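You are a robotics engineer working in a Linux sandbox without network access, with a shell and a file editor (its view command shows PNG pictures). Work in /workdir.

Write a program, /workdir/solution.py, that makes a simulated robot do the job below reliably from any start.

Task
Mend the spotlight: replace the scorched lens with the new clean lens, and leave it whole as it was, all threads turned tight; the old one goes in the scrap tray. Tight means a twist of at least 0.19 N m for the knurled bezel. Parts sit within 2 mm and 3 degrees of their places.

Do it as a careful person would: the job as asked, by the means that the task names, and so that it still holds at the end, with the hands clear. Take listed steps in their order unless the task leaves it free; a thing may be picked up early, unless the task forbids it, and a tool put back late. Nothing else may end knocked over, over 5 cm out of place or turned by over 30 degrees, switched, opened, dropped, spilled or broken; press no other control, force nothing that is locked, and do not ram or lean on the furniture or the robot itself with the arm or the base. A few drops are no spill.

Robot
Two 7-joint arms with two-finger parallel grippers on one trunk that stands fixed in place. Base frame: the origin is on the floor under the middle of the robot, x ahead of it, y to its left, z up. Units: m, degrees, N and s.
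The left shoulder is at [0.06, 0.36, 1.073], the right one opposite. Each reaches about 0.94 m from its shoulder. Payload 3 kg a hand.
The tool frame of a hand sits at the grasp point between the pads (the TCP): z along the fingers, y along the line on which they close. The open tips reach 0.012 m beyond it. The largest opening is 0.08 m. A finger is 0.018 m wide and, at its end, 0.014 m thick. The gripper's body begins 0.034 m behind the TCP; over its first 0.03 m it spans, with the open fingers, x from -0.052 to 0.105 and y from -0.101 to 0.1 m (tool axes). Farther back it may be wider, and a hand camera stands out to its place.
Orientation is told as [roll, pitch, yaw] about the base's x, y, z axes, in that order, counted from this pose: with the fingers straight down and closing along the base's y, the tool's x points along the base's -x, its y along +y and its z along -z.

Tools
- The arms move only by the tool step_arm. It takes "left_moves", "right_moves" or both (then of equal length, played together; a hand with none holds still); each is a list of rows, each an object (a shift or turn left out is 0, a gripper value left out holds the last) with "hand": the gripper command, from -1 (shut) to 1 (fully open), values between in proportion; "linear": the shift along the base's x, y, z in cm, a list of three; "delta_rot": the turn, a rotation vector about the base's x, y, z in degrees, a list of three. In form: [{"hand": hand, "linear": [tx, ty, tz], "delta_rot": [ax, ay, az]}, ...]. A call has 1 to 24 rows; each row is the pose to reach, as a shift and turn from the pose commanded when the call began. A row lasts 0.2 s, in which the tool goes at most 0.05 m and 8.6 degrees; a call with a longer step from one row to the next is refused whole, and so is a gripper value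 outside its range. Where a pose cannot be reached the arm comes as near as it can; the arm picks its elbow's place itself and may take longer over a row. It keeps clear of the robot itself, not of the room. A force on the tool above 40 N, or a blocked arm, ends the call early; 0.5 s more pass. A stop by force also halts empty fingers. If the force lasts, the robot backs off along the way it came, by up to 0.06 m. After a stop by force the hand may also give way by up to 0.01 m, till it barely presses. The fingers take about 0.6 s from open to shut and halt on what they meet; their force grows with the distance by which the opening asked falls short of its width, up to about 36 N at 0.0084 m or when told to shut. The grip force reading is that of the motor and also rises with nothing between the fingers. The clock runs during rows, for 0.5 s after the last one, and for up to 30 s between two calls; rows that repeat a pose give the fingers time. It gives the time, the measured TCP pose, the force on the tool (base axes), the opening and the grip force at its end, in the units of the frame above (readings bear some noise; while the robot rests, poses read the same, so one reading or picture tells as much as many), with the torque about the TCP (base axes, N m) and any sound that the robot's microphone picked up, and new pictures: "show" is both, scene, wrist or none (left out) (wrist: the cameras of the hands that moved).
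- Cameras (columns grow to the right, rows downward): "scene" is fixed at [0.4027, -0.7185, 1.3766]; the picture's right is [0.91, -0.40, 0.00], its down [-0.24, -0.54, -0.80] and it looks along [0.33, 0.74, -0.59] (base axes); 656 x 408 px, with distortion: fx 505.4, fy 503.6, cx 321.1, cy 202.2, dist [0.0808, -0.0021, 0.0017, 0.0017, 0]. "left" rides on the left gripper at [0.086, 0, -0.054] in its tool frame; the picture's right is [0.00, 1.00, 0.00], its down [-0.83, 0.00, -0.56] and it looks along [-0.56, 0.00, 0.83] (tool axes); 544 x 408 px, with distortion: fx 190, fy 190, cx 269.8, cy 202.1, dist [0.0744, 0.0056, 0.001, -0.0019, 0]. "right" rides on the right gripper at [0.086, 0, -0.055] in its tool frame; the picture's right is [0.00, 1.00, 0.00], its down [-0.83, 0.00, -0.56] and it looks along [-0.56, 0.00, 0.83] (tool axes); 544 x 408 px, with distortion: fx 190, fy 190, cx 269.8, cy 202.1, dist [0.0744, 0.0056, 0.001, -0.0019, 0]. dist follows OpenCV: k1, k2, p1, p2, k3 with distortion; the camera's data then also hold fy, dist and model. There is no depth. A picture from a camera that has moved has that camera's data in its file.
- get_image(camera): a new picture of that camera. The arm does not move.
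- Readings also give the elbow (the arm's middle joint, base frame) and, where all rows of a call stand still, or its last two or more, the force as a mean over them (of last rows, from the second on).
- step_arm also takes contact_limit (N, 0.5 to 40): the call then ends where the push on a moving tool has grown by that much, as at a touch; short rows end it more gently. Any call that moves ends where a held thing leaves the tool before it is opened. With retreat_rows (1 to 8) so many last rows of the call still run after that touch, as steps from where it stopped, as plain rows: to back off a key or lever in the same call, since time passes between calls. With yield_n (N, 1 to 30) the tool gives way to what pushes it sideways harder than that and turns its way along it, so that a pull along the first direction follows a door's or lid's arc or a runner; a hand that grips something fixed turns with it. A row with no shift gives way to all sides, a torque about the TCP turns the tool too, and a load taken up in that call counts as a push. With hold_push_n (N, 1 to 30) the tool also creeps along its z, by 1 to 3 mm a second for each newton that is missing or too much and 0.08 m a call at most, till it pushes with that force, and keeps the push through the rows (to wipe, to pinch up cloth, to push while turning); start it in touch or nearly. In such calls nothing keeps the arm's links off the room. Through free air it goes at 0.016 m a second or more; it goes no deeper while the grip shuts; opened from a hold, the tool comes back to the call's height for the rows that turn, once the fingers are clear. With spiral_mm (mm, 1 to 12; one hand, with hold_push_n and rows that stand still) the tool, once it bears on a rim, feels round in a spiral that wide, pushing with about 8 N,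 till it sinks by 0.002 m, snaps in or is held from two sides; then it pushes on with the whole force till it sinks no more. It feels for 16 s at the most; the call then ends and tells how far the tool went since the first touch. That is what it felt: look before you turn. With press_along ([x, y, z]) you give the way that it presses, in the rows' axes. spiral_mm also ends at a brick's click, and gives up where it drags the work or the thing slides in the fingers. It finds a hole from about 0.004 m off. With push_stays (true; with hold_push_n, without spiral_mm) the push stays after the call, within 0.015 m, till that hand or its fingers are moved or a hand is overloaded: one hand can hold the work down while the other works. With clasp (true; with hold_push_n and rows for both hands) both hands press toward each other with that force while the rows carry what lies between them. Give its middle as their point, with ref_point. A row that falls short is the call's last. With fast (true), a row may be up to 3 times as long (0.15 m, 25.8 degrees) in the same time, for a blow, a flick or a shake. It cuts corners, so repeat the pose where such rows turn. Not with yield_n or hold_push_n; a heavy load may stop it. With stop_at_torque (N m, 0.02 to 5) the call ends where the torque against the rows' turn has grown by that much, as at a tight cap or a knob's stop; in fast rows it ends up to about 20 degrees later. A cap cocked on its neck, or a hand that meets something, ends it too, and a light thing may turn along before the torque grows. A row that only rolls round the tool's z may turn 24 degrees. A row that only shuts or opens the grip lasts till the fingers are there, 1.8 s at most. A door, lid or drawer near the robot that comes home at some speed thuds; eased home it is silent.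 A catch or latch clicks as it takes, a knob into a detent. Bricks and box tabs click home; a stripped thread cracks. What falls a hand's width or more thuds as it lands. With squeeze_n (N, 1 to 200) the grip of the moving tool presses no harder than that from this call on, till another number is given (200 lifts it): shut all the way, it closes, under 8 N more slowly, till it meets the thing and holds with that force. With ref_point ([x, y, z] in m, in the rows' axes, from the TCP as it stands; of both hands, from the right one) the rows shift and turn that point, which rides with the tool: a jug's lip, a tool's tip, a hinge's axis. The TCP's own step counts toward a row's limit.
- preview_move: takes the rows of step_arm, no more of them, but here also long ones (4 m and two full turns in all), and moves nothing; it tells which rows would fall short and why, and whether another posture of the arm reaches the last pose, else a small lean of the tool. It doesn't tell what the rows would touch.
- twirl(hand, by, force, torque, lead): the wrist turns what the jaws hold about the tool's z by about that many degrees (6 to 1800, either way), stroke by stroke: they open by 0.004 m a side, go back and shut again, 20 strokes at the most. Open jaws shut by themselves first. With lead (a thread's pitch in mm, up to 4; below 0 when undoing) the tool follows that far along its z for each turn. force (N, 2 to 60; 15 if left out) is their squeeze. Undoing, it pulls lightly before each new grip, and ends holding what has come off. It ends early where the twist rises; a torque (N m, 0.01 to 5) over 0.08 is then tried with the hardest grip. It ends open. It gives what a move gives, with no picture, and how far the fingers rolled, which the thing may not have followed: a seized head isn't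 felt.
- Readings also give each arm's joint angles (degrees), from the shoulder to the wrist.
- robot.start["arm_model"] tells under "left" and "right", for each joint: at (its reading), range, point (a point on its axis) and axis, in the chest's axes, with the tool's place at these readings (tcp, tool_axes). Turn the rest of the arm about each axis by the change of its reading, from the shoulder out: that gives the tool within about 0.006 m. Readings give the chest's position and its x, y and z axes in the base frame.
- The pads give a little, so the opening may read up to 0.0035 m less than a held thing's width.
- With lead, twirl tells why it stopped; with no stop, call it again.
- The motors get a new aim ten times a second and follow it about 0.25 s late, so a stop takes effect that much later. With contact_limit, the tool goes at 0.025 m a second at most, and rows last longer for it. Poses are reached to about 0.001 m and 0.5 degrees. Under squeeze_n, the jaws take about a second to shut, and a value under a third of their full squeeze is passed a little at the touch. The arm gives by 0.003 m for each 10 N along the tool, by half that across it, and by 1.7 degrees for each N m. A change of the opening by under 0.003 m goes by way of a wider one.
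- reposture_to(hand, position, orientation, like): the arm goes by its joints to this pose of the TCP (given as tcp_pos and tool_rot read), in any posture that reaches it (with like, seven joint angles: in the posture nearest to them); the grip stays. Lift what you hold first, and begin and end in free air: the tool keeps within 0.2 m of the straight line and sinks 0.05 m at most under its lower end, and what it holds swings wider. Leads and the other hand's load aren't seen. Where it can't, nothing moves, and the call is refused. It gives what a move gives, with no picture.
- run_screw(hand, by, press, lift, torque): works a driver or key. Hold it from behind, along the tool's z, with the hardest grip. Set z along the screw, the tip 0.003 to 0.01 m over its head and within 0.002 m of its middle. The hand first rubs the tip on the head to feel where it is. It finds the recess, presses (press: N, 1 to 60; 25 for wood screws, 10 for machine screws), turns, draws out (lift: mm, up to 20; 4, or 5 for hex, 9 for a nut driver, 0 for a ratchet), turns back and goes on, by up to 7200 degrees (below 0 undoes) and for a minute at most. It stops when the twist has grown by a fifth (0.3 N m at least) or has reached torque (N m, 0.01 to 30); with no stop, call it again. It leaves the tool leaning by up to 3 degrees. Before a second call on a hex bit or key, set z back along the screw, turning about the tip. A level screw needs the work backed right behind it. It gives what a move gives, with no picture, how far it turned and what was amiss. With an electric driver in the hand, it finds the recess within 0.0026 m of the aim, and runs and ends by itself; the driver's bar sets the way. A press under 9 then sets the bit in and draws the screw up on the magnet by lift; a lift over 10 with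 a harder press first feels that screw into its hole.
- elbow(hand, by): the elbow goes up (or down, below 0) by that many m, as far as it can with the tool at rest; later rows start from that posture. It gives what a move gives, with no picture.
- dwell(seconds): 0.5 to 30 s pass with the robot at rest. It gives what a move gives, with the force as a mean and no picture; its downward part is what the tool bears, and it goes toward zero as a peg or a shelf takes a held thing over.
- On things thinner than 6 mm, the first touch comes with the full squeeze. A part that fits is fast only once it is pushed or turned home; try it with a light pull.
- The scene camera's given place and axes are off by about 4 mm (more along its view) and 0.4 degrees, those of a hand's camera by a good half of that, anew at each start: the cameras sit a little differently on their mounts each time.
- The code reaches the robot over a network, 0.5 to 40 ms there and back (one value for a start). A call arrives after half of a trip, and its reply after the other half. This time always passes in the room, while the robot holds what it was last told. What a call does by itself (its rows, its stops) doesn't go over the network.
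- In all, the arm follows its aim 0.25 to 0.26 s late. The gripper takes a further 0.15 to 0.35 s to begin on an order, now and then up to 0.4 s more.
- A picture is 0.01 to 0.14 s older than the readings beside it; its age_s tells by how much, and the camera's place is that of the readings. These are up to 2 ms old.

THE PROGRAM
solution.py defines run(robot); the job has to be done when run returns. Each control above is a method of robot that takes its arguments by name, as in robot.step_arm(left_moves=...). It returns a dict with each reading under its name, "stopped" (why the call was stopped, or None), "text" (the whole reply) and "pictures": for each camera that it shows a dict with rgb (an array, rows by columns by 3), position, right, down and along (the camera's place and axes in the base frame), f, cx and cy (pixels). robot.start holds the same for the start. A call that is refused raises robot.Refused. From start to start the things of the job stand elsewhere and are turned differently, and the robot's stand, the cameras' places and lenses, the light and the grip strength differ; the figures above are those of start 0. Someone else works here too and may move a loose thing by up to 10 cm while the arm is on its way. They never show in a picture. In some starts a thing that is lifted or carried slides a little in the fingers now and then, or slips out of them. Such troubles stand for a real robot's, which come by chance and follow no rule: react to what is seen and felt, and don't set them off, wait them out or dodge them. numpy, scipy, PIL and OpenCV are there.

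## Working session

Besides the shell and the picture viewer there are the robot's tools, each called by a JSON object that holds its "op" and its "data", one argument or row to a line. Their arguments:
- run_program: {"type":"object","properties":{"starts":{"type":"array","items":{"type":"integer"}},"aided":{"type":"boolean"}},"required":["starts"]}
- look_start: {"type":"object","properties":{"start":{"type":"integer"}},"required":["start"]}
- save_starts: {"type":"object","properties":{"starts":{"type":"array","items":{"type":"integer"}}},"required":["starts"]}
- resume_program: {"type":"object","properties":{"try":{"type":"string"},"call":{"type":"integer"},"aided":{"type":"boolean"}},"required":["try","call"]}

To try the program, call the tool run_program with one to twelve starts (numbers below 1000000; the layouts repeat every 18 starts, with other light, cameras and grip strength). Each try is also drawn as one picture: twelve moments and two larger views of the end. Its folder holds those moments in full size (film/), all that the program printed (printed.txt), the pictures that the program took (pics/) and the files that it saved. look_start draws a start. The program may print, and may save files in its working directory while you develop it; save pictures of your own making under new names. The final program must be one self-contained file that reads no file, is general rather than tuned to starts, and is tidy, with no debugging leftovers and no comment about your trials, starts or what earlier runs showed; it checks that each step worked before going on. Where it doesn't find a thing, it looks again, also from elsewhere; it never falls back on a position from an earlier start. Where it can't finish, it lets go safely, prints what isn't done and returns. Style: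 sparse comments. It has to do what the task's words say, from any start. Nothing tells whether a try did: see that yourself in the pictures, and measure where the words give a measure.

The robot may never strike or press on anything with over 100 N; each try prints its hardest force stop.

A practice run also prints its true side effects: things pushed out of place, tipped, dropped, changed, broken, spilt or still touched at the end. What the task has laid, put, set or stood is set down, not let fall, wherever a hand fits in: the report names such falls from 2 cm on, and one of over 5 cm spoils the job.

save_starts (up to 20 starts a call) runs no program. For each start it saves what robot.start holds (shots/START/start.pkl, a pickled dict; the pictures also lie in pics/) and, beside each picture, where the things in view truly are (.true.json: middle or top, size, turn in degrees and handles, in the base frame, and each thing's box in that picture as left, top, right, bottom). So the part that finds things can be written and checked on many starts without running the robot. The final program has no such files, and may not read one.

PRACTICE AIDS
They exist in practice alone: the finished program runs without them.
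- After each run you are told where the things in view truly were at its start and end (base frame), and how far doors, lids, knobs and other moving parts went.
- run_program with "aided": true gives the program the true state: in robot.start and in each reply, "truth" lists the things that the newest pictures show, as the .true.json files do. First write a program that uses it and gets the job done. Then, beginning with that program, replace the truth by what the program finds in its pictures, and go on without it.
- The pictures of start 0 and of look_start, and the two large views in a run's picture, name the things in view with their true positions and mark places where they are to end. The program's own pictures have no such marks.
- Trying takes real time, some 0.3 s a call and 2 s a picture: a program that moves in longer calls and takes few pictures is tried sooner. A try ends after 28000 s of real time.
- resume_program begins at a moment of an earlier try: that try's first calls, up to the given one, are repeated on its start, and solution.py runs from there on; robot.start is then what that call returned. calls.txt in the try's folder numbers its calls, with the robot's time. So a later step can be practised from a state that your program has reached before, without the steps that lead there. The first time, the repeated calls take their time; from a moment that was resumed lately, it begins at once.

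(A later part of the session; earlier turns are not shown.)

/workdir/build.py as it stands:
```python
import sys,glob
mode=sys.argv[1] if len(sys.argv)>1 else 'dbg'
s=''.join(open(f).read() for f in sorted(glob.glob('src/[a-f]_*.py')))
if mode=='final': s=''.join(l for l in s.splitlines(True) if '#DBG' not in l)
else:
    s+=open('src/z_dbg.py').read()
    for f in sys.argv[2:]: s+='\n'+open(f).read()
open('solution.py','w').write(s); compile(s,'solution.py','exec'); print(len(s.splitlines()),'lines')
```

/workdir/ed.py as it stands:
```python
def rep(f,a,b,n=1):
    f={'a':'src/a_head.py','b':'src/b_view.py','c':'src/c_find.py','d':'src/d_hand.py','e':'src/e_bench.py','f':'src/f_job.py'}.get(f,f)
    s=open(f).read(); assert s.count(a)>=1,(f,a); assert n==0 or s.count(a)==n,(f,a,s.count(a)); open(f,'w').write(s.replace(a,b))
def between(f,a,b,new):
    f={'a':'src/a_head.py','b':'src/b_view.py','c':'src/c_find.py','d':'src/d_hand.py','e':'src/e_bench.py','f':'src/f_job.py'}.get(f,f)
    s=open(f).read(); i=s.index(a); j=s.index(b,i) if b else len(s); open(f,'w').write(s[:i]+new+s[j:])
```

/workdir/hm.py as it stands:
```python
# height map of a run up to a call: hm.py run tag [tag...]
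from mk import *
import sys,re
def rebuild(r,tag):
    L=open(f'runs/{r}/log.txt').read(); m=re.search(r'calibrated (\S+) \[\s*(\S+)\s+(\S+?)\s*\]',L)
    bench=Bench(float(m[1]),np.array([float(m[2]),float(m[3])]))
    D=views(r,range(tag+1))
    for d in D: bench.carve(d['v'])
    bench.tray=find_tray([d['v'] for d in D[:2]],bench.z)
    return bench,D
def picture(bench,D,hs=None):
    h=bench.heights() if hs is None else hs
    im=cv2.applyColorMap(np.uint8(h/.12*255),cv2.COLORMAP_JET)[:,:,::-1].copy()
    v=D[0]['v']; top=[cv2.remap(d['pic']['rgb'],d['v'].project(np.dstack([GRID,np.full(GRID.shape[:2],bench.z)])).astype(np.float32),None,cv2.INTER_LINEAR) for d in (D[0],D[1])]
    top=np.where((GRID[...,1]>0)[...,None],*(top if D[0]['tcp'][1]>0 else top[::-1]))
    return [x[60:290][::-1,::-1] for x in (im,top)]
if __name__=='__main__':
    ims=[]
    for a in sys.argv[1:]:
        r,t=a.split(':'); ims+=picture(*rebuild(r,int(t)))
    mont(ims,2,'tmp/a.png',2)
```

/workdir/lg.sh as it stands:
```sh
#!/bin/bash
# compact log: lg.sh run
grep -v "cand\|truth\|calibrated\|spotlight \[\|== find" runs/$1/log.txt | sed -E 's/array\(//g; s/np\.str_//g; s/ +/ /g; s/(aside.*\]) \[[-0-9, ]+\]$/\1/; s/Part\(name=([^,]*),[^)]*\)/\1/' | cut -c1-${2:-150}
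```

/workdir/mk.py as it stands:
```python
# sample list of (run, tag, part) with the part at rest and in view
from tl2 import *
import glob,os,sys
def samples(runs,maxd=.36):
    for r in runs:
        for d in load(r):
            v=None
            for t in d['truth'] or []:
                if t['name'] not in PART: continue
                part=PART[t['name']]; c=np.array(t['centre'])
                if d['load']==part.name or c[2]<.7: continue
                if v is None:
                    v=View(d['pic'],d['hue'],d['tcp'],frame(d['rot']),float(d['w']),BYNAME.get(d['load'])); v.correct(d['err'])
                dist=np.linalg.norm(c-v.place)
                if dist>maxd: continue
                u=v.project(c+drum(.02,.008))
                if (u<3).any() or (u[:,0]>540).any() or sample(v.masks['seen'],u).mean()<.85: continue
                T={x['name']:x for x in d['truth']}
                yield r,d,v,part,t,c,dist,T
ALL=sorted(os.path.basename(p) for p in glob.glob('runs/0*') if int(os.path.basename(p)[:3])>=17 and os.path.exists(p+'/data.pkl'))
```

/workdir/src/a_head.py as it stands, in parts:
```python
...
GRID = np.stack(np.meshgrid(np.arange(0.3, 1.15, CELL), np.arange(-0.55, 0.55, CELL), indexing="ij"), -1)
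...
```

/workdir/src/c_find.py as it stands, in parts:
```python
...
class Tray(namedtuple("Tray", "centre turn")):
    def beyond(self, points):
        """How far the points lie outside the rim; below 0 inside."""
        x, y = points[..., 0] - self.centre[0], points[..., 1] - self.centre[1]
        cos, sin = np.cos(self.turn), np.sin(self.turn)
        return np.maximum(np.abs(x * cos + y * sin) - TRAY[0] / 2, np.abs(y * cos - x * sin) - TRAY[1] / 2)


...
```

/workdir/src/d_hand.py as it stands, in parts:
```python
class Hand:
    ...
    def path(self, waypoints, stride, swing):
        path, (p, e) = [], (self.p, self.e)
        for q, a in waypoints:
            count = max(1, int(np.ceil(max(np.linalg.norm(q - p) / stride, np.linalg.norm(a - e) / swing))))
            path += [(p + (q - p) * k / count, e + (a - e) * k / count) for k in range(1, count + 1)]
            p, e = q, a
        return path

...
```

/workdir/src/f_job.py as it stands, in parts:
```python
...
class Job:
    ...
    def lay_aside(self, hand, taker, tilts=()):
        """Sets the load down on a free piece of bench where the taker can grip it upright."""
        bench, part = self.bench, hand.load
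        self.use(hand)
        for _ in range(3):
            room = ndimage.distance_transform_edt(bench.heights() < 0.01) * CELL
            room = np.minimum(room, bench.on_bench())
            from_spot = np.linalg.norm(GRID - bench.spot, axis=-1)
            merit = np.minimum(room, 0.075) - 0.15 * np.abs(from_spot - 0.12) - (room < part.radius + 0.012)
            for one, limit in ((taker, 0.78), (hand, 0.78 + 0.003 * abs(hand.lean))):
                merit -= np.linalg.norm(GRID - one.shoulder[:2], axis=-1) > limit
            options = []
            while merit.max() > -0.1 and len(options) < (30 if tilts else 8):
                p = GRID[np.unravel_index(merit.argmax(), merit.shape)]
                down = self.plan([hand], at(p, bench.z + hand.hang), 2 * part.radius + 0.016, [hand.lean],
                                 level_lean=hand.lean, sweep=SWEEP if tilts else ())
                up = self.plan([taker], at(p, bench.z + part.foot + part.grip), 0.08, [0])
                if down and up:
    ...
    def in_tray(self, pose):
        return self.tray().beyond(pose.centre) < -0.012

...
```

{"op": "run_program", "data": {
  "starts": [66,67,68,69],
  "aided": true
}}

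```text
start 66: the program ran to its end; ended at 593 s after 377 calls; force stops 0; side effects: none; picture: runs/026_start66/film.png
truly, at the start (base frame, m): clean lens middle [0.803, 0.22, 0.749], turned -17.0 degrees; knurled bezel middle [0.765, 0.09, 0.825], turned -90.0 degrees; scorched lens middle [0.765, 0.09, 0.827], turned -90.0 degrees; scrap top [0.651, -0.044, 0.744], turned -81.0 degrees; yellow plug middle [0.629, -0.202, 0.746], turned -90.0 degrees; blue plug middle [0.673, -0.214, 0.746], turned -90.0 degrees; scrap tray middle [0.651, -0.044, 0.752], turned -81.0 degrees; red plug middle [0.585, -0.259, 0.746], turned -90.0 degrees; green plug middle [0.717, -0.252, 0.746], turned -90.0 degrees; glow paint jar middle [0.67, 0.48, 0.767], turned -90.0 degrees; red tape gun middle [0.734, 0.356, 0.769], turned 2.0 degrees
truly, at the end (base frame, m): clean lens middle [0.765, 0.091, 0.827], turned 122.0 degrees; knurled bezel middle [0.765, 0.09, 0.825], turned -49.0 degrees; scorched lens middle [0.676, -0.017, 0.762], turned -71.0 degrees; scrap top [0.648, -0.049, 0.744], turned -83.0 degrees; glow paint jar middle [0.67, 0.48, 0.767], turned -90.0 degrees; red plug middle [0.585, -0.259, 0.746], turned -90.0 degrees; wall kit carton right bottom flap middle [0.63, 0.62, 0.744], turned to -0.0 degrees (shut 90.0, open 0.0); wall kit carton back bottom flap middle [0.626, 0.65, 0.751], turned to 0.0 degrees (shut 90.0, open 0.0); yellow plug middle [0.629, -0.202, 0.746], turned -90.0 degrees
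truly, parts that move: wall kit carton right top flap turns from 90 (shut) to 0 (open) degrees: -0 at the start, -0 to -0 on the way, -0 at the end; wall kit carton right wall turns from 90 (shut) to 0 (open) degrees: 2 at the start, 2 to 2 on the way, 2 at the end; wall kit carton back top flap turns from 90 (shut) to 0 (open) degrees: 0 at the start, 0 to 0 on the way, 0 at the end; wall kit carton back wall turns from 90 (shut) to 0 (open) degrees: 178 at the start, 178 to 178 on the way, 178 at the end; wall kit carton right bottom flap turns from 90 (shut) to 0 (open) degrees: -0 at the start, -0 to -0 on the way, -0 at the end; wall kit carton back bottom flap turns from 90 (shut) to 0 (open) degrees: 0 at the start, 0 to 0 on the way, 0 at the end
Done: the clean lens is in, the bezel is tight and the scorched lens is in the tray.

start 67: the program ran to its end; ended at 815 s after 496 calls; force stops 0; side effects: none; picture: runs/026_start67/film.png
truly, at the start (base frame, m): clean lens middle [0.754, 0.23, 0.749], turned 88.0 degrees; knurled bezel middle [0.815, 0.09, 0.825], turned -90.0 degrees; scorched lens middle [0.815, 0.09, 0.827], turned -90.0 degrees; scrap top [0.723, -0.058, 0.744], turned -84.0 degrees; glow paint jar middle [0.72, 0.48, 0.767], turned -90.0 degrees; yellow plug middle [0.679, -0.202, 0.746], turned -90.0 degrees; red plug middle [0.635, -0.259, 0.746], turned -90.0 degrees; blue plug middle [0.723, -0.214, 0.746], turned -90.0 degrees; red tape gun middle [0.784, 0.356, 0.769], turned 2.0 degrees; scrap tray middle [0.723, -0.058, 0.752], turned -84.0 degrees; green plug middle [0.767, -0.252, 0.746], turned -90.0 degrees; cobweb pack middle [0.82, 0.48, 0.758], turned -2.0 degrees; wall kit carton right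 bottom flap middle [0.68, 0.62, 0.744], turned to -0.0 degrees (shut 90.0, open 0.0)
truly, at the end (base frame, m): clean lens middle [0.814, 0.09, 0.827], turned -52.0 degrees; knurled bezel middle [0.815, 0.09, 0.825], turned 73.0 degrees; scorched lens middle [0.759, -0.073, 0.753], turned -91.0 degrees; scrap top [0.723, -0.058, 0.744], turned -84.0 degrees; glow paint jar middle [0.72, 0.48, 0.767], turned -90.0 degrees; red plug middle [0.635, -0.259, 0.746], turned -90.0 degrees; wall kit carton right bottom flap middle [0.68, 0.62, 0.744], turned to -0.0 degrees (shut 90.0, open 0.0); wall kit carton back bottom flap middle [0.676, 0.65, 0.751], turned to 0.0 degrees (shut 90.0, open 0.0)
truly, parts that move: wall kit carton right bottom flap turns from 90 (shut) to 0 (open) degrees: -0 at the start, -0 to -0 on the way, -0 at the end; wall kit carton right top flap turns from 90 (shut) to 0 (open) degrees: -0 at the start, -0 to -0 on the way, -0 at the end; wall kit carton back wall turns from 90 (shut) to 0 (open) degrees: 178 at the start, 178 to 178 on the way, 178 at the end; wall kit carton back bottom flap turns from 90 (shut) to 0 (open) degrees: 0 at the start, 0 to 0 on the way, 0 at the end; wall kit carton back top flap turns from 90 (shut) to 0 (open) degrees: 0 at the start, 0 to 0 on the way, 0 at the end; wall kit carton right wall turns from 90 (shut) to 0 (open) degrees: 2 at the start, 2 to 2 on the way, 2 at the end
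Done: the clean lens is in, the bezel is tight and the scorched lens is in the tray.

start 68: the program ran to its end; ended at 907 s after 406 calls; force stops 0; side effects: ps bezel on the floor; picture: runs/026_start68/film.png
truly, at the start (base frame, m): clean lens middle [0.676, 0.088, 0.749], turned 172.0 degrees; knurled bezel middle [0.765, -0.01, 0.825], turned -90.0 degrees; scorched lens middle [0.765, -0.01, 0.827], turned -90.0 degrees; scrap top [0.635, -0.12, 0.744], turned -51.0 degrees; yellow plug middle [0.629, -0.302, 0.746], turned -90.0 degrees; red plug middle [0.585, -0.359, 0.746], turned -90.0 degrees; blue plug middle [0.673, -0.314, 0.746], turned -90.0 degrees; scrap tray middle [0.635, -0.12, 0.752], turned -51.0 degrees; green plug middle [0.717, -0.352, 0.746], turned -90.0 degrees; glow paint jar middle [0.67, 0.38, 0.767], turned -90.0 degrees; red tape gun middle [0.734, 0.256, 0.769], turned 2.0 degrees; cobweb pack middle [0.77, 0.38, 0.758], turned -2.0 degrees
truly, at the end (base frame, m): clean lens middle [0.676, 0.088, 0.749], turned 172.0 degrees; scorched lens middle [0.766, -0.01, 0.827], turned -90.0 degrees; scrap top [0.635, -0.12, 0.744], turned -51.0 degrees; red plug middle [0.585, -0.359, 0.746], turned -90.0 degrees; yellow plug middle [0.629, -0.302, 0.746], turned -90.0 degrees; blue plug middle [0.673, -0.314, 0.746], turned -90.0 degrees; green plug middle [0.717, -0.352, 0.746], turned -90.0 degrees
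truly, parts that move: wall kit carton right bottom flap turns from 90 (shut) to 0 (open) degrees: -0 at the start, -0 to -0 on the way, -0 at the end; wall kit carton right wall turns from 90 (shut) to 0 (open) degrees: 2 at the start, 2 to 2 on the way, 2 at the end; wall kit carton back bottom flap turns from 90 (shut) to 0 (open) degrees: 0 at the start, 0 to 0 on the way, 0 at the end; wall kit carton back wall turns from 90 (shut) to 0 (open) degrees: 178 at the start, 178 to 178 on the way, 178 at the end; wall kit carton back top flap turns from 90 (shut) to 0 (open) degrees: 0 at the start, 0 to 0 on the way, 0 at the end; wall kit carton left bottom flap turns from 90 (shut) to 0 (open) degrees: 0 at the start, 0 to 0 on the way, 0 at the end; wall kit carton left wall turns from 90 (shut) to 0 (open) degrees: 2 at the start, 2 to 2 on the way, 2 at the end; wall kit carton left top flap turns from 90 (shut) to 0 (open) degrees: 0 at the start, 0 to 0 on the way, 0 at the end
Stopped: the bezel is not to be seen. Not done: take the bezel off; put the scorched lens in the scrap tray; put the clean lens in; screw the bezel on tight; see that the scorched lens is still in the tray.

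start 69: the program ran to its end; ended at 1041 s after 634 calls; force stops 0; side effects: none; picture: runs/026_start69/film.png
truly, at the start (base frame, m): clean lens middle [0.78, 0.11, 0.749], turned -83.0 degrees; knurled bezel middle [0.765, -0.01, 0.825], turned -90.0 degrees; scorched lens middle [0.765, -0.01, 0.827], turned -90.0 degrees; scrap top [0.816, -0.16, 0.744], turned -102.0 degrees; yellow plug middle [0.629, -0.302, 0.746], turned -90.0 degrees; red plug middle [0.585, -0.359, 0.746], turned -90.0 degrees; blue plug middle [0.673, -0.314, 0.746], turned -90.0 degrees; green plug middle [0.717, -0.352, 0.746], turned -90.0 degrees; red tape gun middle [0.734, 0.256, 0.769], turned 2.0 degrees; glow paint jar middle [0.67, 0.38, 0.767], turned -90.0 degrees
truly, at the end (base frame, m): clean lens middle [0.765, -0.011, 0.827], turned 21.0 degrees; knurled bezel middle [0.765, -0.01, 0.825], turned 21.0 degrees; scorched lens middle [0.823, -0.162, 0.753], turned 21.0 degrees; scrap top [0.816, -0.16, 0.744], turned -102.0 degrees; red plug middle [0.585, -0.359, 0.746], turned -90.0 degrees; glow paint jar middle [0.67, 0.38, 0.767], turned -90.0 degrees; yellow plug middle [0.629, -0.302, 0.746], turned -90.0 degrees; blue plug middle [0.673, -0.314, 0.746], turned -90.0 degrees; wall kit carton back wall middle [0.715, 0.55, 0.751], turned to 178.0 degrees (shut 90.0, open 0.0); green plug middle [0.717, -0.352, 0.746], turned -90.0 degrees
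truly, parts that move: wall kit carton right bottom flap turns from 90 (shut) to 0 (open) degrees: -0 at the start, -0 to -0 on the way, -0 at the end; wall kit carton right wall turns from 90 (shut) to 0 (open) degrees: 2 at the start, 2 to 2 on the way, 2 at the end; wall kit carton back bottom flap turns from 90 (shut) to 0 (open) degrees: 0 at the start, 0 to 0 on the way, 0 at the end; wall kit carton back wall turns from 90 (shut) to 0 (open) degrees: 178 at the start, 178 to 178 on the way, 178 at the end; wall kit carton front bottom flap turns from 90 (shut) to 0 (open) degrees: 0 at the start, 0 to 0 on the way, 0 at the end; wall kit carton back top flap turns from 90 (shut) to 0 (open) degrees: 0 at the start, 0 to 0 on the way, 0 at the end
Done: the clean lens is in, the bezel is tight and the scorched lens is in the tray.
```

```bash
cd /workdir; for s in 66 67 69; do echo "=== $s"; ./lg.sh 026_start$s 130 | grep -v "leads\|HEARD\|aside"; grep truth runs/026_start$s/log.txt | tail -1 | cut -c1-230; done; echo == 68;  ./lg.sh 026_start68 130 | head -24
```

```text
=== 66
[23 32.1] == take the bezel off
[61 88.9] INJECT plan {'bezel': [('way'), 'seat'], 'scorched lens': [('trayrim')], 'clean lens': [('way'), 'rim']}
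[64 93.1] INJECT bezel way [0.6757 0.128 0.8786]
[64 93.1] HITCH remove_bezel slip bezel [0.6757 0.128 0.8786]
[73 107.7] inspect bezel [0.6389 0.1413 0.7531] 2 0.57 0.59
[73 107.7] plan bezel 0 (1, 'left', [0.6387, 0.1408, 0.7564]), [ 0. , 0. , -160.7281]))
[91 136.2] == put the scorched lens in the scrap tray
[91 136.2] plan scorched lens 0 (2, 'left', [0.7649, 0.0898, 0.8376]), [ 0. , 0. , -160.9618]))
[98 146.5] plan tray (5, 'left', [ 0.6525, -0.045 , 0.7636]), [ 0. , 0. , -154.3457]))
[101 151.2] INJECT scorched lens trayrim [ 0.6878 -0.0029 0.8238]
[101 151.2] HITCH scrap_old_lens slip scorched lens [ 0.6878 -0.0029 0.8238]
[111 170.2] inspect scorched lens [ 0.6924 -0.0034 0.7676] 29 0.37 0.58
[111 170.2] == put the clean lens in
[111 170.2] plan clean lens 0 (20, 'left', [0.8039, 0.2216, 0.7596]), [ 0. , 0. , 39.4773]))
[131 201.1] INJECT clean lens way [0.7965 0.1992 0.8827]
[131 201.1] HITCH fit_clean_lens slip clean lens [0.7965 0.1992 0.8827]
[140 214.9] inspect clean lens [0.7964 0.199 0.7492] 7 0.76 0.92
[140 214.9] plan clean lens 0 (6, 'left', [0.7965, 0.1993, 0.7596]), [ 0. , 0. , -122.2971]))
[159 241.6] INJECT clean lens rim [0.755 0.0951 0.8821]
[159 241.6] HITCH fit_clean_lens slip clean lens [0.755 0.0951 0.8821]
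[168 257.8] inspect clean lens [0.7545 0.0942 0.8327] 4 0.69 1.0
[168 257.8] plan clean lens 0 (1, 'left', [0.7545, 0.0942, 0.8397]), [ 0. , 0. , -190.9277]))
[175 268.6] right it clean lens ()
[191 297.5] inspect clean lens [0.7604 0.2047 0.7493] 7 0.75 0.91
[191 297.5] plan clean lens 0 (3, 'left', [0.7609, 0.205 , 0.7596]), [ 0. , 0. , -52.4571]))
[205 322.0] in hand clean lens [ 0.1825 -0.0009 0.2481] 2 0.52
[212 334.7] seat clean lens 0.4 [-1.3516 0.8679 0.3522]
[222 346.4] lens 0.0941 [-0.1544 -0.0353] 0.59
[222 346.4] == screw the bezel on tight
[222 346.4] plan bezel 0 (0, 'left', [0.6552, 0.1371, 0.7564]), [ 0. , 0. , -50.5147]))
[239 368.4] INJECT bezel seat [0.7596 0.0846 0.8774]
[239 368.4] HITCH fit_bezel slip bezel [0.7596 0.0846 0.8774]
[248 383.4] inspect bezel [0.6421 0.0821 0.7546] 9 0.59 0.51
[248 383.4] plan bezel 0 (3, 'left', [0.6432, 0.0821, 0.7564]), [ 0. , 0. , -35.4654]))
[259 403.8] right it bezel (180, 90)
[285 459.2] inspect bezel [0.6125 0.1558 0.7533] 7 0.57 0.63
[285 459.2] plan bezel 0 (0, 'left', [0.6138, 0.1562, 0.7564]), [ 0. , 0. , -180.1858]))
[300 483.3] in hand bezel [-0.1689 0.0013 -0.2617] 1 0.61
[306 492.1] seat bezel 0.1 [0.1908 0.0216 0.0614]
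[365 568.3] screwed 1081.6382397645755 -0.1
[365 568.3] == see that the scorched lens is still in the tray
[374 584.0] inspect scorched lens [ 0.6767 -0.0172 0.7608] 35 0.5 0.71
[374 584.0]       truth [('clean', [0.765, 0.091, 0.827], 0), ('knurl', [0.765, 0.09, 0.825], 0), ('scorc', [0.676, -0.017, 0.762], 34), ('scrap', [0.648, -0.049, 0.752], 0)]
=== 67
[24 33.9] == take the bezel off
[67 96.7] INJECT plan {'bezel': [('edge'), 'seat'], 'scorched lens': [('trayrim')], 'clean lens': [('flip'), 'rim']}
[79 121.4] INJECT bezel edge [0.6059 0.1211 0.85 ]
[79 121.4] HITCH remove_bezel slip bezel [0.6059 0.1211 0.85 ]
[89 139.7] inspect bezel [0.6662 0.1373 0.7717] 91 0.39 0.69
[89 139.7] plan bezel 89 (1, 'left', [0.6662, 0.1373, 0.7725]), [ 0. , 0. , -160.9818]))
[98 154.7] right it bezel (90,)
[119 196.8] inspect bezel [0.6582 0.1405 0.7564] 1 0.57 0.64
[119 196.8] plan bezel 0 (0, 'left', [0.6582, 0.1398, 0.7563]), [ 0. , 0. , -180.2296]))
[139 227.0] == put the scorched lens in the scrap tray
[139 227.0] plan scorched lens 0 (2, 'left', [0.8153, 0.09 , 0.8375]), [ 0. , 0. , -169.684]))
[150 240.0] plan tray (5, 'left', [ 0.725 , -0.06 , 0.7635]), [ 0. , 0. , -172.288]))
[153 244.7] INJECT scorched lens trayrim [ 0.7527 -0.0141 0.8287]
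[153 244.7] HITCH scrap_old_lens slip scorched lens [ 0.7527 -0.0141 0.8287]
[163 264.0] inspect scorched lens [ 0.7585 -0.0723 0.7542] 3 0.63 0.74
[163 264.0] == put the clean lens in
[163 264.0] plan clean lens 0 (12, 'left', [0.7517, 0.2299, 0.7595]), [ 0. , 0. , 59.3348]))
[194 328.3] INJECT clean lens flip [0.5979 0.1608 0.85 ]
[194 328.3] HITCH fit_clean_lens slip clean lens [0.5979 0.1608 0.85 ]
[204 344.5] inspect clean lens [0.6306 0.1141 0.7532] 10 0.75 0.95
[204 344.5] plan clean lens 0 (0, 'left', [0.6312, 0.1139, 0.7595]), [ 0. , 0. , -193.3233]))
[211 356.6] plan clean lens 0 (0, 'left', [0.6535, 0.1874, 0.7595]), [ 0. , 0. , -186.2325]))
[226 374.7] right it clean lens (180, 90)
[252 427.7] inspect clean lens [0.6395 0.0812 0.7521] 8 0.76 0.92
[252 427.7] plan clean lens 0 (0, 'left', [0.64 , 0.0811, 0.7595]), [ 0. , 0. , -195.6955]))
[265 449.4] INJECT clean lens rim [0.7971 0.0905 0.8811]
[265 449.4] HITCH fit_clean_lens slip clean lens [0.7971 0.0905 0.8811]
[275 468.2] inspect clean lens [0.7963 0.0906 0.8338] 2 0.68 1.0
[275 468.2] plan clean lens 0 (1, 'left', [0.7963, 0.0906, 0.8408]), [ 0. , 0. , -190.1114]))
[285 481.1] right it clean lens ()
[301 509.8] inspect clean lens [0.788 0.2026 0.7526] 6 0.75 0.9
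[301 509.8] plan clean lens 0 (3, 'left', [0.7885, 0.2025, 0.7595]), [ 0. , 0. , -62.2168]))
[313 532.4] in hand clean lens [0.1927 0.0013 0.2497] 0 0.49
[319 545.0] seat clean lens -0.0 [-1.3019 0.6753 -0.05 ]
[328 556.4] lens 0.0943 [-0.6205 -0.2205] 0.59
[328 556.4] == screw the bezel on tight
[328 556.4] plan bezel 0 (0, 'left', [0.709 , 0.1349, 0.7563]), [ 0. , 0. , -59.147]))
[349 581.2] INJECT bezel seat [0.8137 0.093 0.8783]
[349 581.2] HITCH fit_bezel slip bezel [0.8137 0.093 0.8783]
[359 598.3] inspect bezel [0.6983 0.0511 0.7567] 6 0.58 0.54
[359 598.3] plan bezel 0 (9, 'left', [0.6997, 0.0504, 0.7563]), [ 0. , 0. , -195.839]))
[374 617.9] right it bezel (180, 90)
[400 674.4] inspect bezel [0.6583 0.1345 0.7558] 4 0.56 0.63
[400 674.4] plan bezel 0 (0, 'left', [0.659 , 0.1341, 0.7563]), [ 0. , 0. , -170.679]))
[415 697.9] in hand bezel [ 0.5155 -0.0018 0.7452] 0 0.62
[421 707.0] seat bezel -0.4 [-0.8044 0.0877 -0.4443]
[484 789.8] screwed 1080.9159811770005 -0.2
[484 789.8] == see that the scorched lens is still in the tray
[493 805.1] inspect scorched lens [ 0.7581 -0.0724 0.7544] 5 0.62 0.74
[493 805.1]       truth [('clean', [0.814, 0.09, 0.827], 0), ('knurl', [0.815, 0.09, 0.825], 0), ('scorc', [0.759, -0.073, 0.753], 0), ('scrap', [0.723, -0.058, 0.752], 0)]
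=== 69
[26 36.1] == take the bezel off
[68 101.6] INJECT plan {'bezel': [('edge'), 'seat'], 'scorched lens': [('way')], 'clean lens': [('edge'), 'rim']}
[80 126.9] INJECT bezel edge [ 0.5684 -0.0048 0.85 ]
[80 126.9] HITCH remove_bezel slip bezel [ 0.5684 -0.0048 0.85 ]
[90 143.5] inspect bezel [0.6196 0.0253 0.7714] 90 0.4 0.68
[90 143.5] plan bezel 90 (1, 'right', [0.6196, 0.0253, 0.7726]), [ 0. , 0. , 133.5946]))
[100 160.9] right it bezel (90,)
[121 200.9] inspect bezel [0.6113 0.0398 0.7555] 9 0.59 0.59
[121 200.9] plan bezel 0 (0, 'right', [0.6116, 0.0388, 0.7566]), [ 0. , 0. , 205.8597]))
[137 222.4] right it bezel (180, 90)
[163 276.7] inspect bezel [0.6098 0.0411 0.7557] 9 0.58 0.66
[163 276.7] plan bezel 0 (0, 'right', [0.6104, 0.0397, 0.7566]), [ 0. , 0. , 205.9859]))
[186 309.0] == put the scorched lens in the scrap tray
[186 309.0] plan scorched lens 0 (2, 'right', [ 0.7648, -0.0099, 0.8378]), [ 0. , 0. , 196.4127]))
[195 320.9] plan tray (43, 'right', [ 0.8225, -0.1625, 0.7668]), [ 0. , 12. , 124.5196]))
[198 325.1] INJECT scorched lens way [ 0.7972 -0.0968 0.8816]
[198 325.1] HITCH scrap_old_lens slip scorched lens [ 0.7972 -0.0968 0.8816]
[208 345.2] inspect scorched lens [0.8401 0.0842 0.7504] 2 0.5 0.76
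[208 345.2] plan scorched lens 0 (228, 'left', [0.8405, 0.0846, 0.7628]), [ 0. , 22. , -139.434]))
[224 374.1] plan tray None
[231 387.8] plan scorched lens 0 (0, 'right', [ 0.667 , -0.0799, 0.7598]), [0. , 0. , 4.7668]))
[250 416.0] plan tray (42, 'right', [ 0.8225, -0.1625, 0.7668]), [ 0. , -12. , -55.4804]))
[257 430.1] == put the clean lens in
[257 430.1] plan clean lens 0 (42, 'left', [0.7798, 0.1119, 0.7598]), [ 0. , 0. , -129.0149]))
[267 448.4] plan clean lens 0 (149, 'right', [0.7265, 0.1545, 0.7628]), [ 0. , -22. , 77.6634]))
[294 492.6] plan clean lens 0 (0, 'right', [ 0.6672, -0.0794, 0.7598]), [ 0. , 0. , 74.7996]))
[324 538.5] INJECT clean lens edge [ 0.5498 -0.0539 0.85 ]
[324 538.5] HITCH fit_clean_lens slip clean lens [ 0.5498 -0.0539 0.85 ]
[334 556.1] inspect clean lens [ 0.6148 -0.0738 0.7624] 89 0.5 0.65
[334 556.1] plan clean lens 89 (1, 'right', [ 0.6148, -0.0738, 0.7646]), [ 0. , 0. , 156.8214]))
[344 573.9] right it clean lens (90,)
[365 611.9] inspect clean lens [ 0.6191 -0.0827 0.7528] 4 0.75 1.0
[365 611.9] plan clean lens 0 (0, 'right', [ 0.6192, -0.0822, 0.7598]), [ 0. , 0. , 186.4111]))
[379 632.8] right it clean lens (180, 90)
[405 685.7] inspect clean lens [ 0.6311 -0.1241 0.7515] 6 0.76 0.99
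[405 685.7] plan clean lens 0 (0, 'right', [ 0.631 , -0.124 , 0.7598]), [ 0. , 0. , 192.4491]))
[418 708.6] INJECT clean lens rim [ 0.7552 -0.0177 0.8816]
[418 708.6] HITCH fit_clean_lens slip clean lens [ 0.7552 -0.0177 0.8816]
[427 726.1] inspect clean lens [ 0.755 -0.0176 0.8342] 4 0.67 1.0
[427 726.1] plan clean lens 0 (1, 'right', [ 0.755 , -0.0176, 0.8412]), [ 0. , 0. , 196.2252]))
[434 737.8] right it clean lens ()
[450 766.7] inspect clean lens [ 0.6959 -0.1076 0.7514] 11 0.76 1.0
[450 766.7] plan clean lens 0 (0, 'right', [ 0.6959, -0.1077, 0.7598]), [ 0. , 0. , 191.6396]))
[469 792.4] in hand clean lens [-0.3247 0.0129 -0.4326] 0 0.47
[477 801.5] seat clean lens -0.2 [ 0.1604 -0.8007 -0.1686]
[486 812.6] lens 0.0936 [ 0. -0.7] 0.48
[486 812.6] == screw the bezel on tight
[486 812.6] plan bezel 0 (0, 'right', [0.6496, 0.0244, 0.7566]), [ 0. , 0. , 203.0999]))
[503 834.1] INJECT bezel seat [ 0.7647 -0.01 0.8799]
[503 834.1] HITCH fit_bezel slip bezel [ 0.7647 -0.01 0.8799]
[513 851.4] inspect bezel [ 0.7645 -0.0102 0.8321] 1 0.54 0.47
[513 851.4] plan bezel 0 (2, 'right', [ 0.7645, -0.0102, 0.8377]), [ 0. , 0. , 196.4056]))
[520 863.3] right it bezel ()
[536 892.8] inspect bezel [ 0.6966 -0.104 0.7563] 11 0.59 0.64
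[536 892.8] plan bezel 0 (2, 'right', [ 0.6975, -0.1052, 0.7566]), [ 0. , 0. , 91.7804]))
[552 919.3] in hand bezel [0.1792 0.0049 0.2657] 0 0.61
[559 928.6] seat bezel 0.1 [0.1783 0.0004 0.134 ]
[622 1017.2] screwed 1092.0126510665882 -0.2
[622 1017.2] == see that the scorched lens is still in the tray
[631 1032.2] inspect scorched lens [ 0.8231 -0.1606 0.7561] 12 0.61 0.94
[631 1032.2]       truth [('clean', [0.765, -0.011, 0.827], 0), ('knurl', [0.765, -0.01, 0.825], 0), ('scorc', [0.823, -0.162, 0.753], 180), ('scrap', [0.816, -0.16, 0.752], 0)]
== 68
[23 35.4] == take the bezel off
[77 108.4] aside bezel 3 [ 0.7875 -0.1275 0.7564] [ 0. 0. 67.7255]
[77 108.4] INJECT plan {'bezel': [('back'), 'seat'], 'scorched lens': [('way')], 'clean lens': [('flip'), 'rim']}
[80 112.0] HEARD ['heard: thud, thud']
[80 112.0] INJECT bezel back [ 0.7595 -0.0123 0.8793]
[80 112.0] HITCH remove_bezel slip bezel [ 0.7595 -0.0123 0.8793]
[83 118.7] leads bezel [([ 0.8095, -0.2412, 0.7642]), 1.09)]
[85 123.4] leads bezel [([ 0.9215, -0.0312, 0.7705]), 1.47), ([0.655 , 0.4472, 0.7479]), 1.08)]
[91 136.7] inspect bezel [ 0.9202 -0.0342 0.7743] 60 0.2 0.23
[93 141.0] leads bezel [([ 0.8214, -0.2558, 0.7675]), 1.24), ([ 0.5656, -0.5144, 0.7671]), 0.61), ([ 0.8126, -0.3237, 0.766 ]), 1.
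[100 159.4] inspect bezel [ 0.8222 -0.2561 0.7596] 11 0.27 0.49
[106 175.1] inspect bezel [ 0.7703 -0.0117 0.8277] 6 0.21 0.09
[109 184.7] leads bezel [([ 0.792 , -0.365 , 0.7707]), 1.05), ([ 0.7923, -0.2699, 0.7697]), 1.25)]
[115 197.0] inspect bezel [ 0.8164 -0.2615 0.772 ] 28 0.26 0.66
[117 203.7] leads bezel [([0.912 , 0.1058, 0.7638]), 1.09), ([0.6824, 0.4128, 0.7694]), 0.74)]
[120 213.8] leads bezel [([0.9223, 0.0703, 0.7638]), 1.3)]
[128 226.8] inspect bezel [0.9192 0.0712 0.7654] 42 0.17 0.21
[130 232.9] leads bezel [([0.5229, 0.1094, 0.768 ]), 0.96)]
[132 237.5] leads bezel [([0.6404, 0.4612, 0.7687]), 1.22), ([ 0.5261, -0.3099, 0.7736]), 1.1), ([0.5688, 0.4828, 0.7698]), 0.41),
[141 257.6] inspect bezel [0.6169 0.4759 0.7469] 7 0.15 -0.0
[144 267.5] leads bezel [([ 0.8506, -0.3167, 0.7637]), 1.08), ([ 0.7961, -0.2725, 0.767 ]), 1.21)]
[147 274.4] leads bezel [([ 0.83 , -0.2663, 0.7726]), 1.04), ([0.9346, 0.1374, 0.7658]), 1.18)]
[147 274.4] HITCH remove_bezel Hitch('the bezel is not to be seen')
[150 279.9] leads bezel [([0.9199, 0.07 , 0.7659]), 1.3)]
```

```bash
cd /workdir && cat > tmp/e6.py <<'EOF'
import sys; sys.path.insert(0,'.')
from ed import *
rep('f','beyond(pose.centre) < -0.012','beyond(pose.centre) < -0.018')
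rep('f','''            for one, limit in''','''            merit -= 0.25 * np.maximum(0, bench.spot[0] - 0.04 - GRID[..., 0])
            for one, limit in''')
EOF
python tmp/e6.py; rm -rf keep/src_v2; cp -r src keep/src_v2
python build.py dbg
```

```text
1205 lines
```

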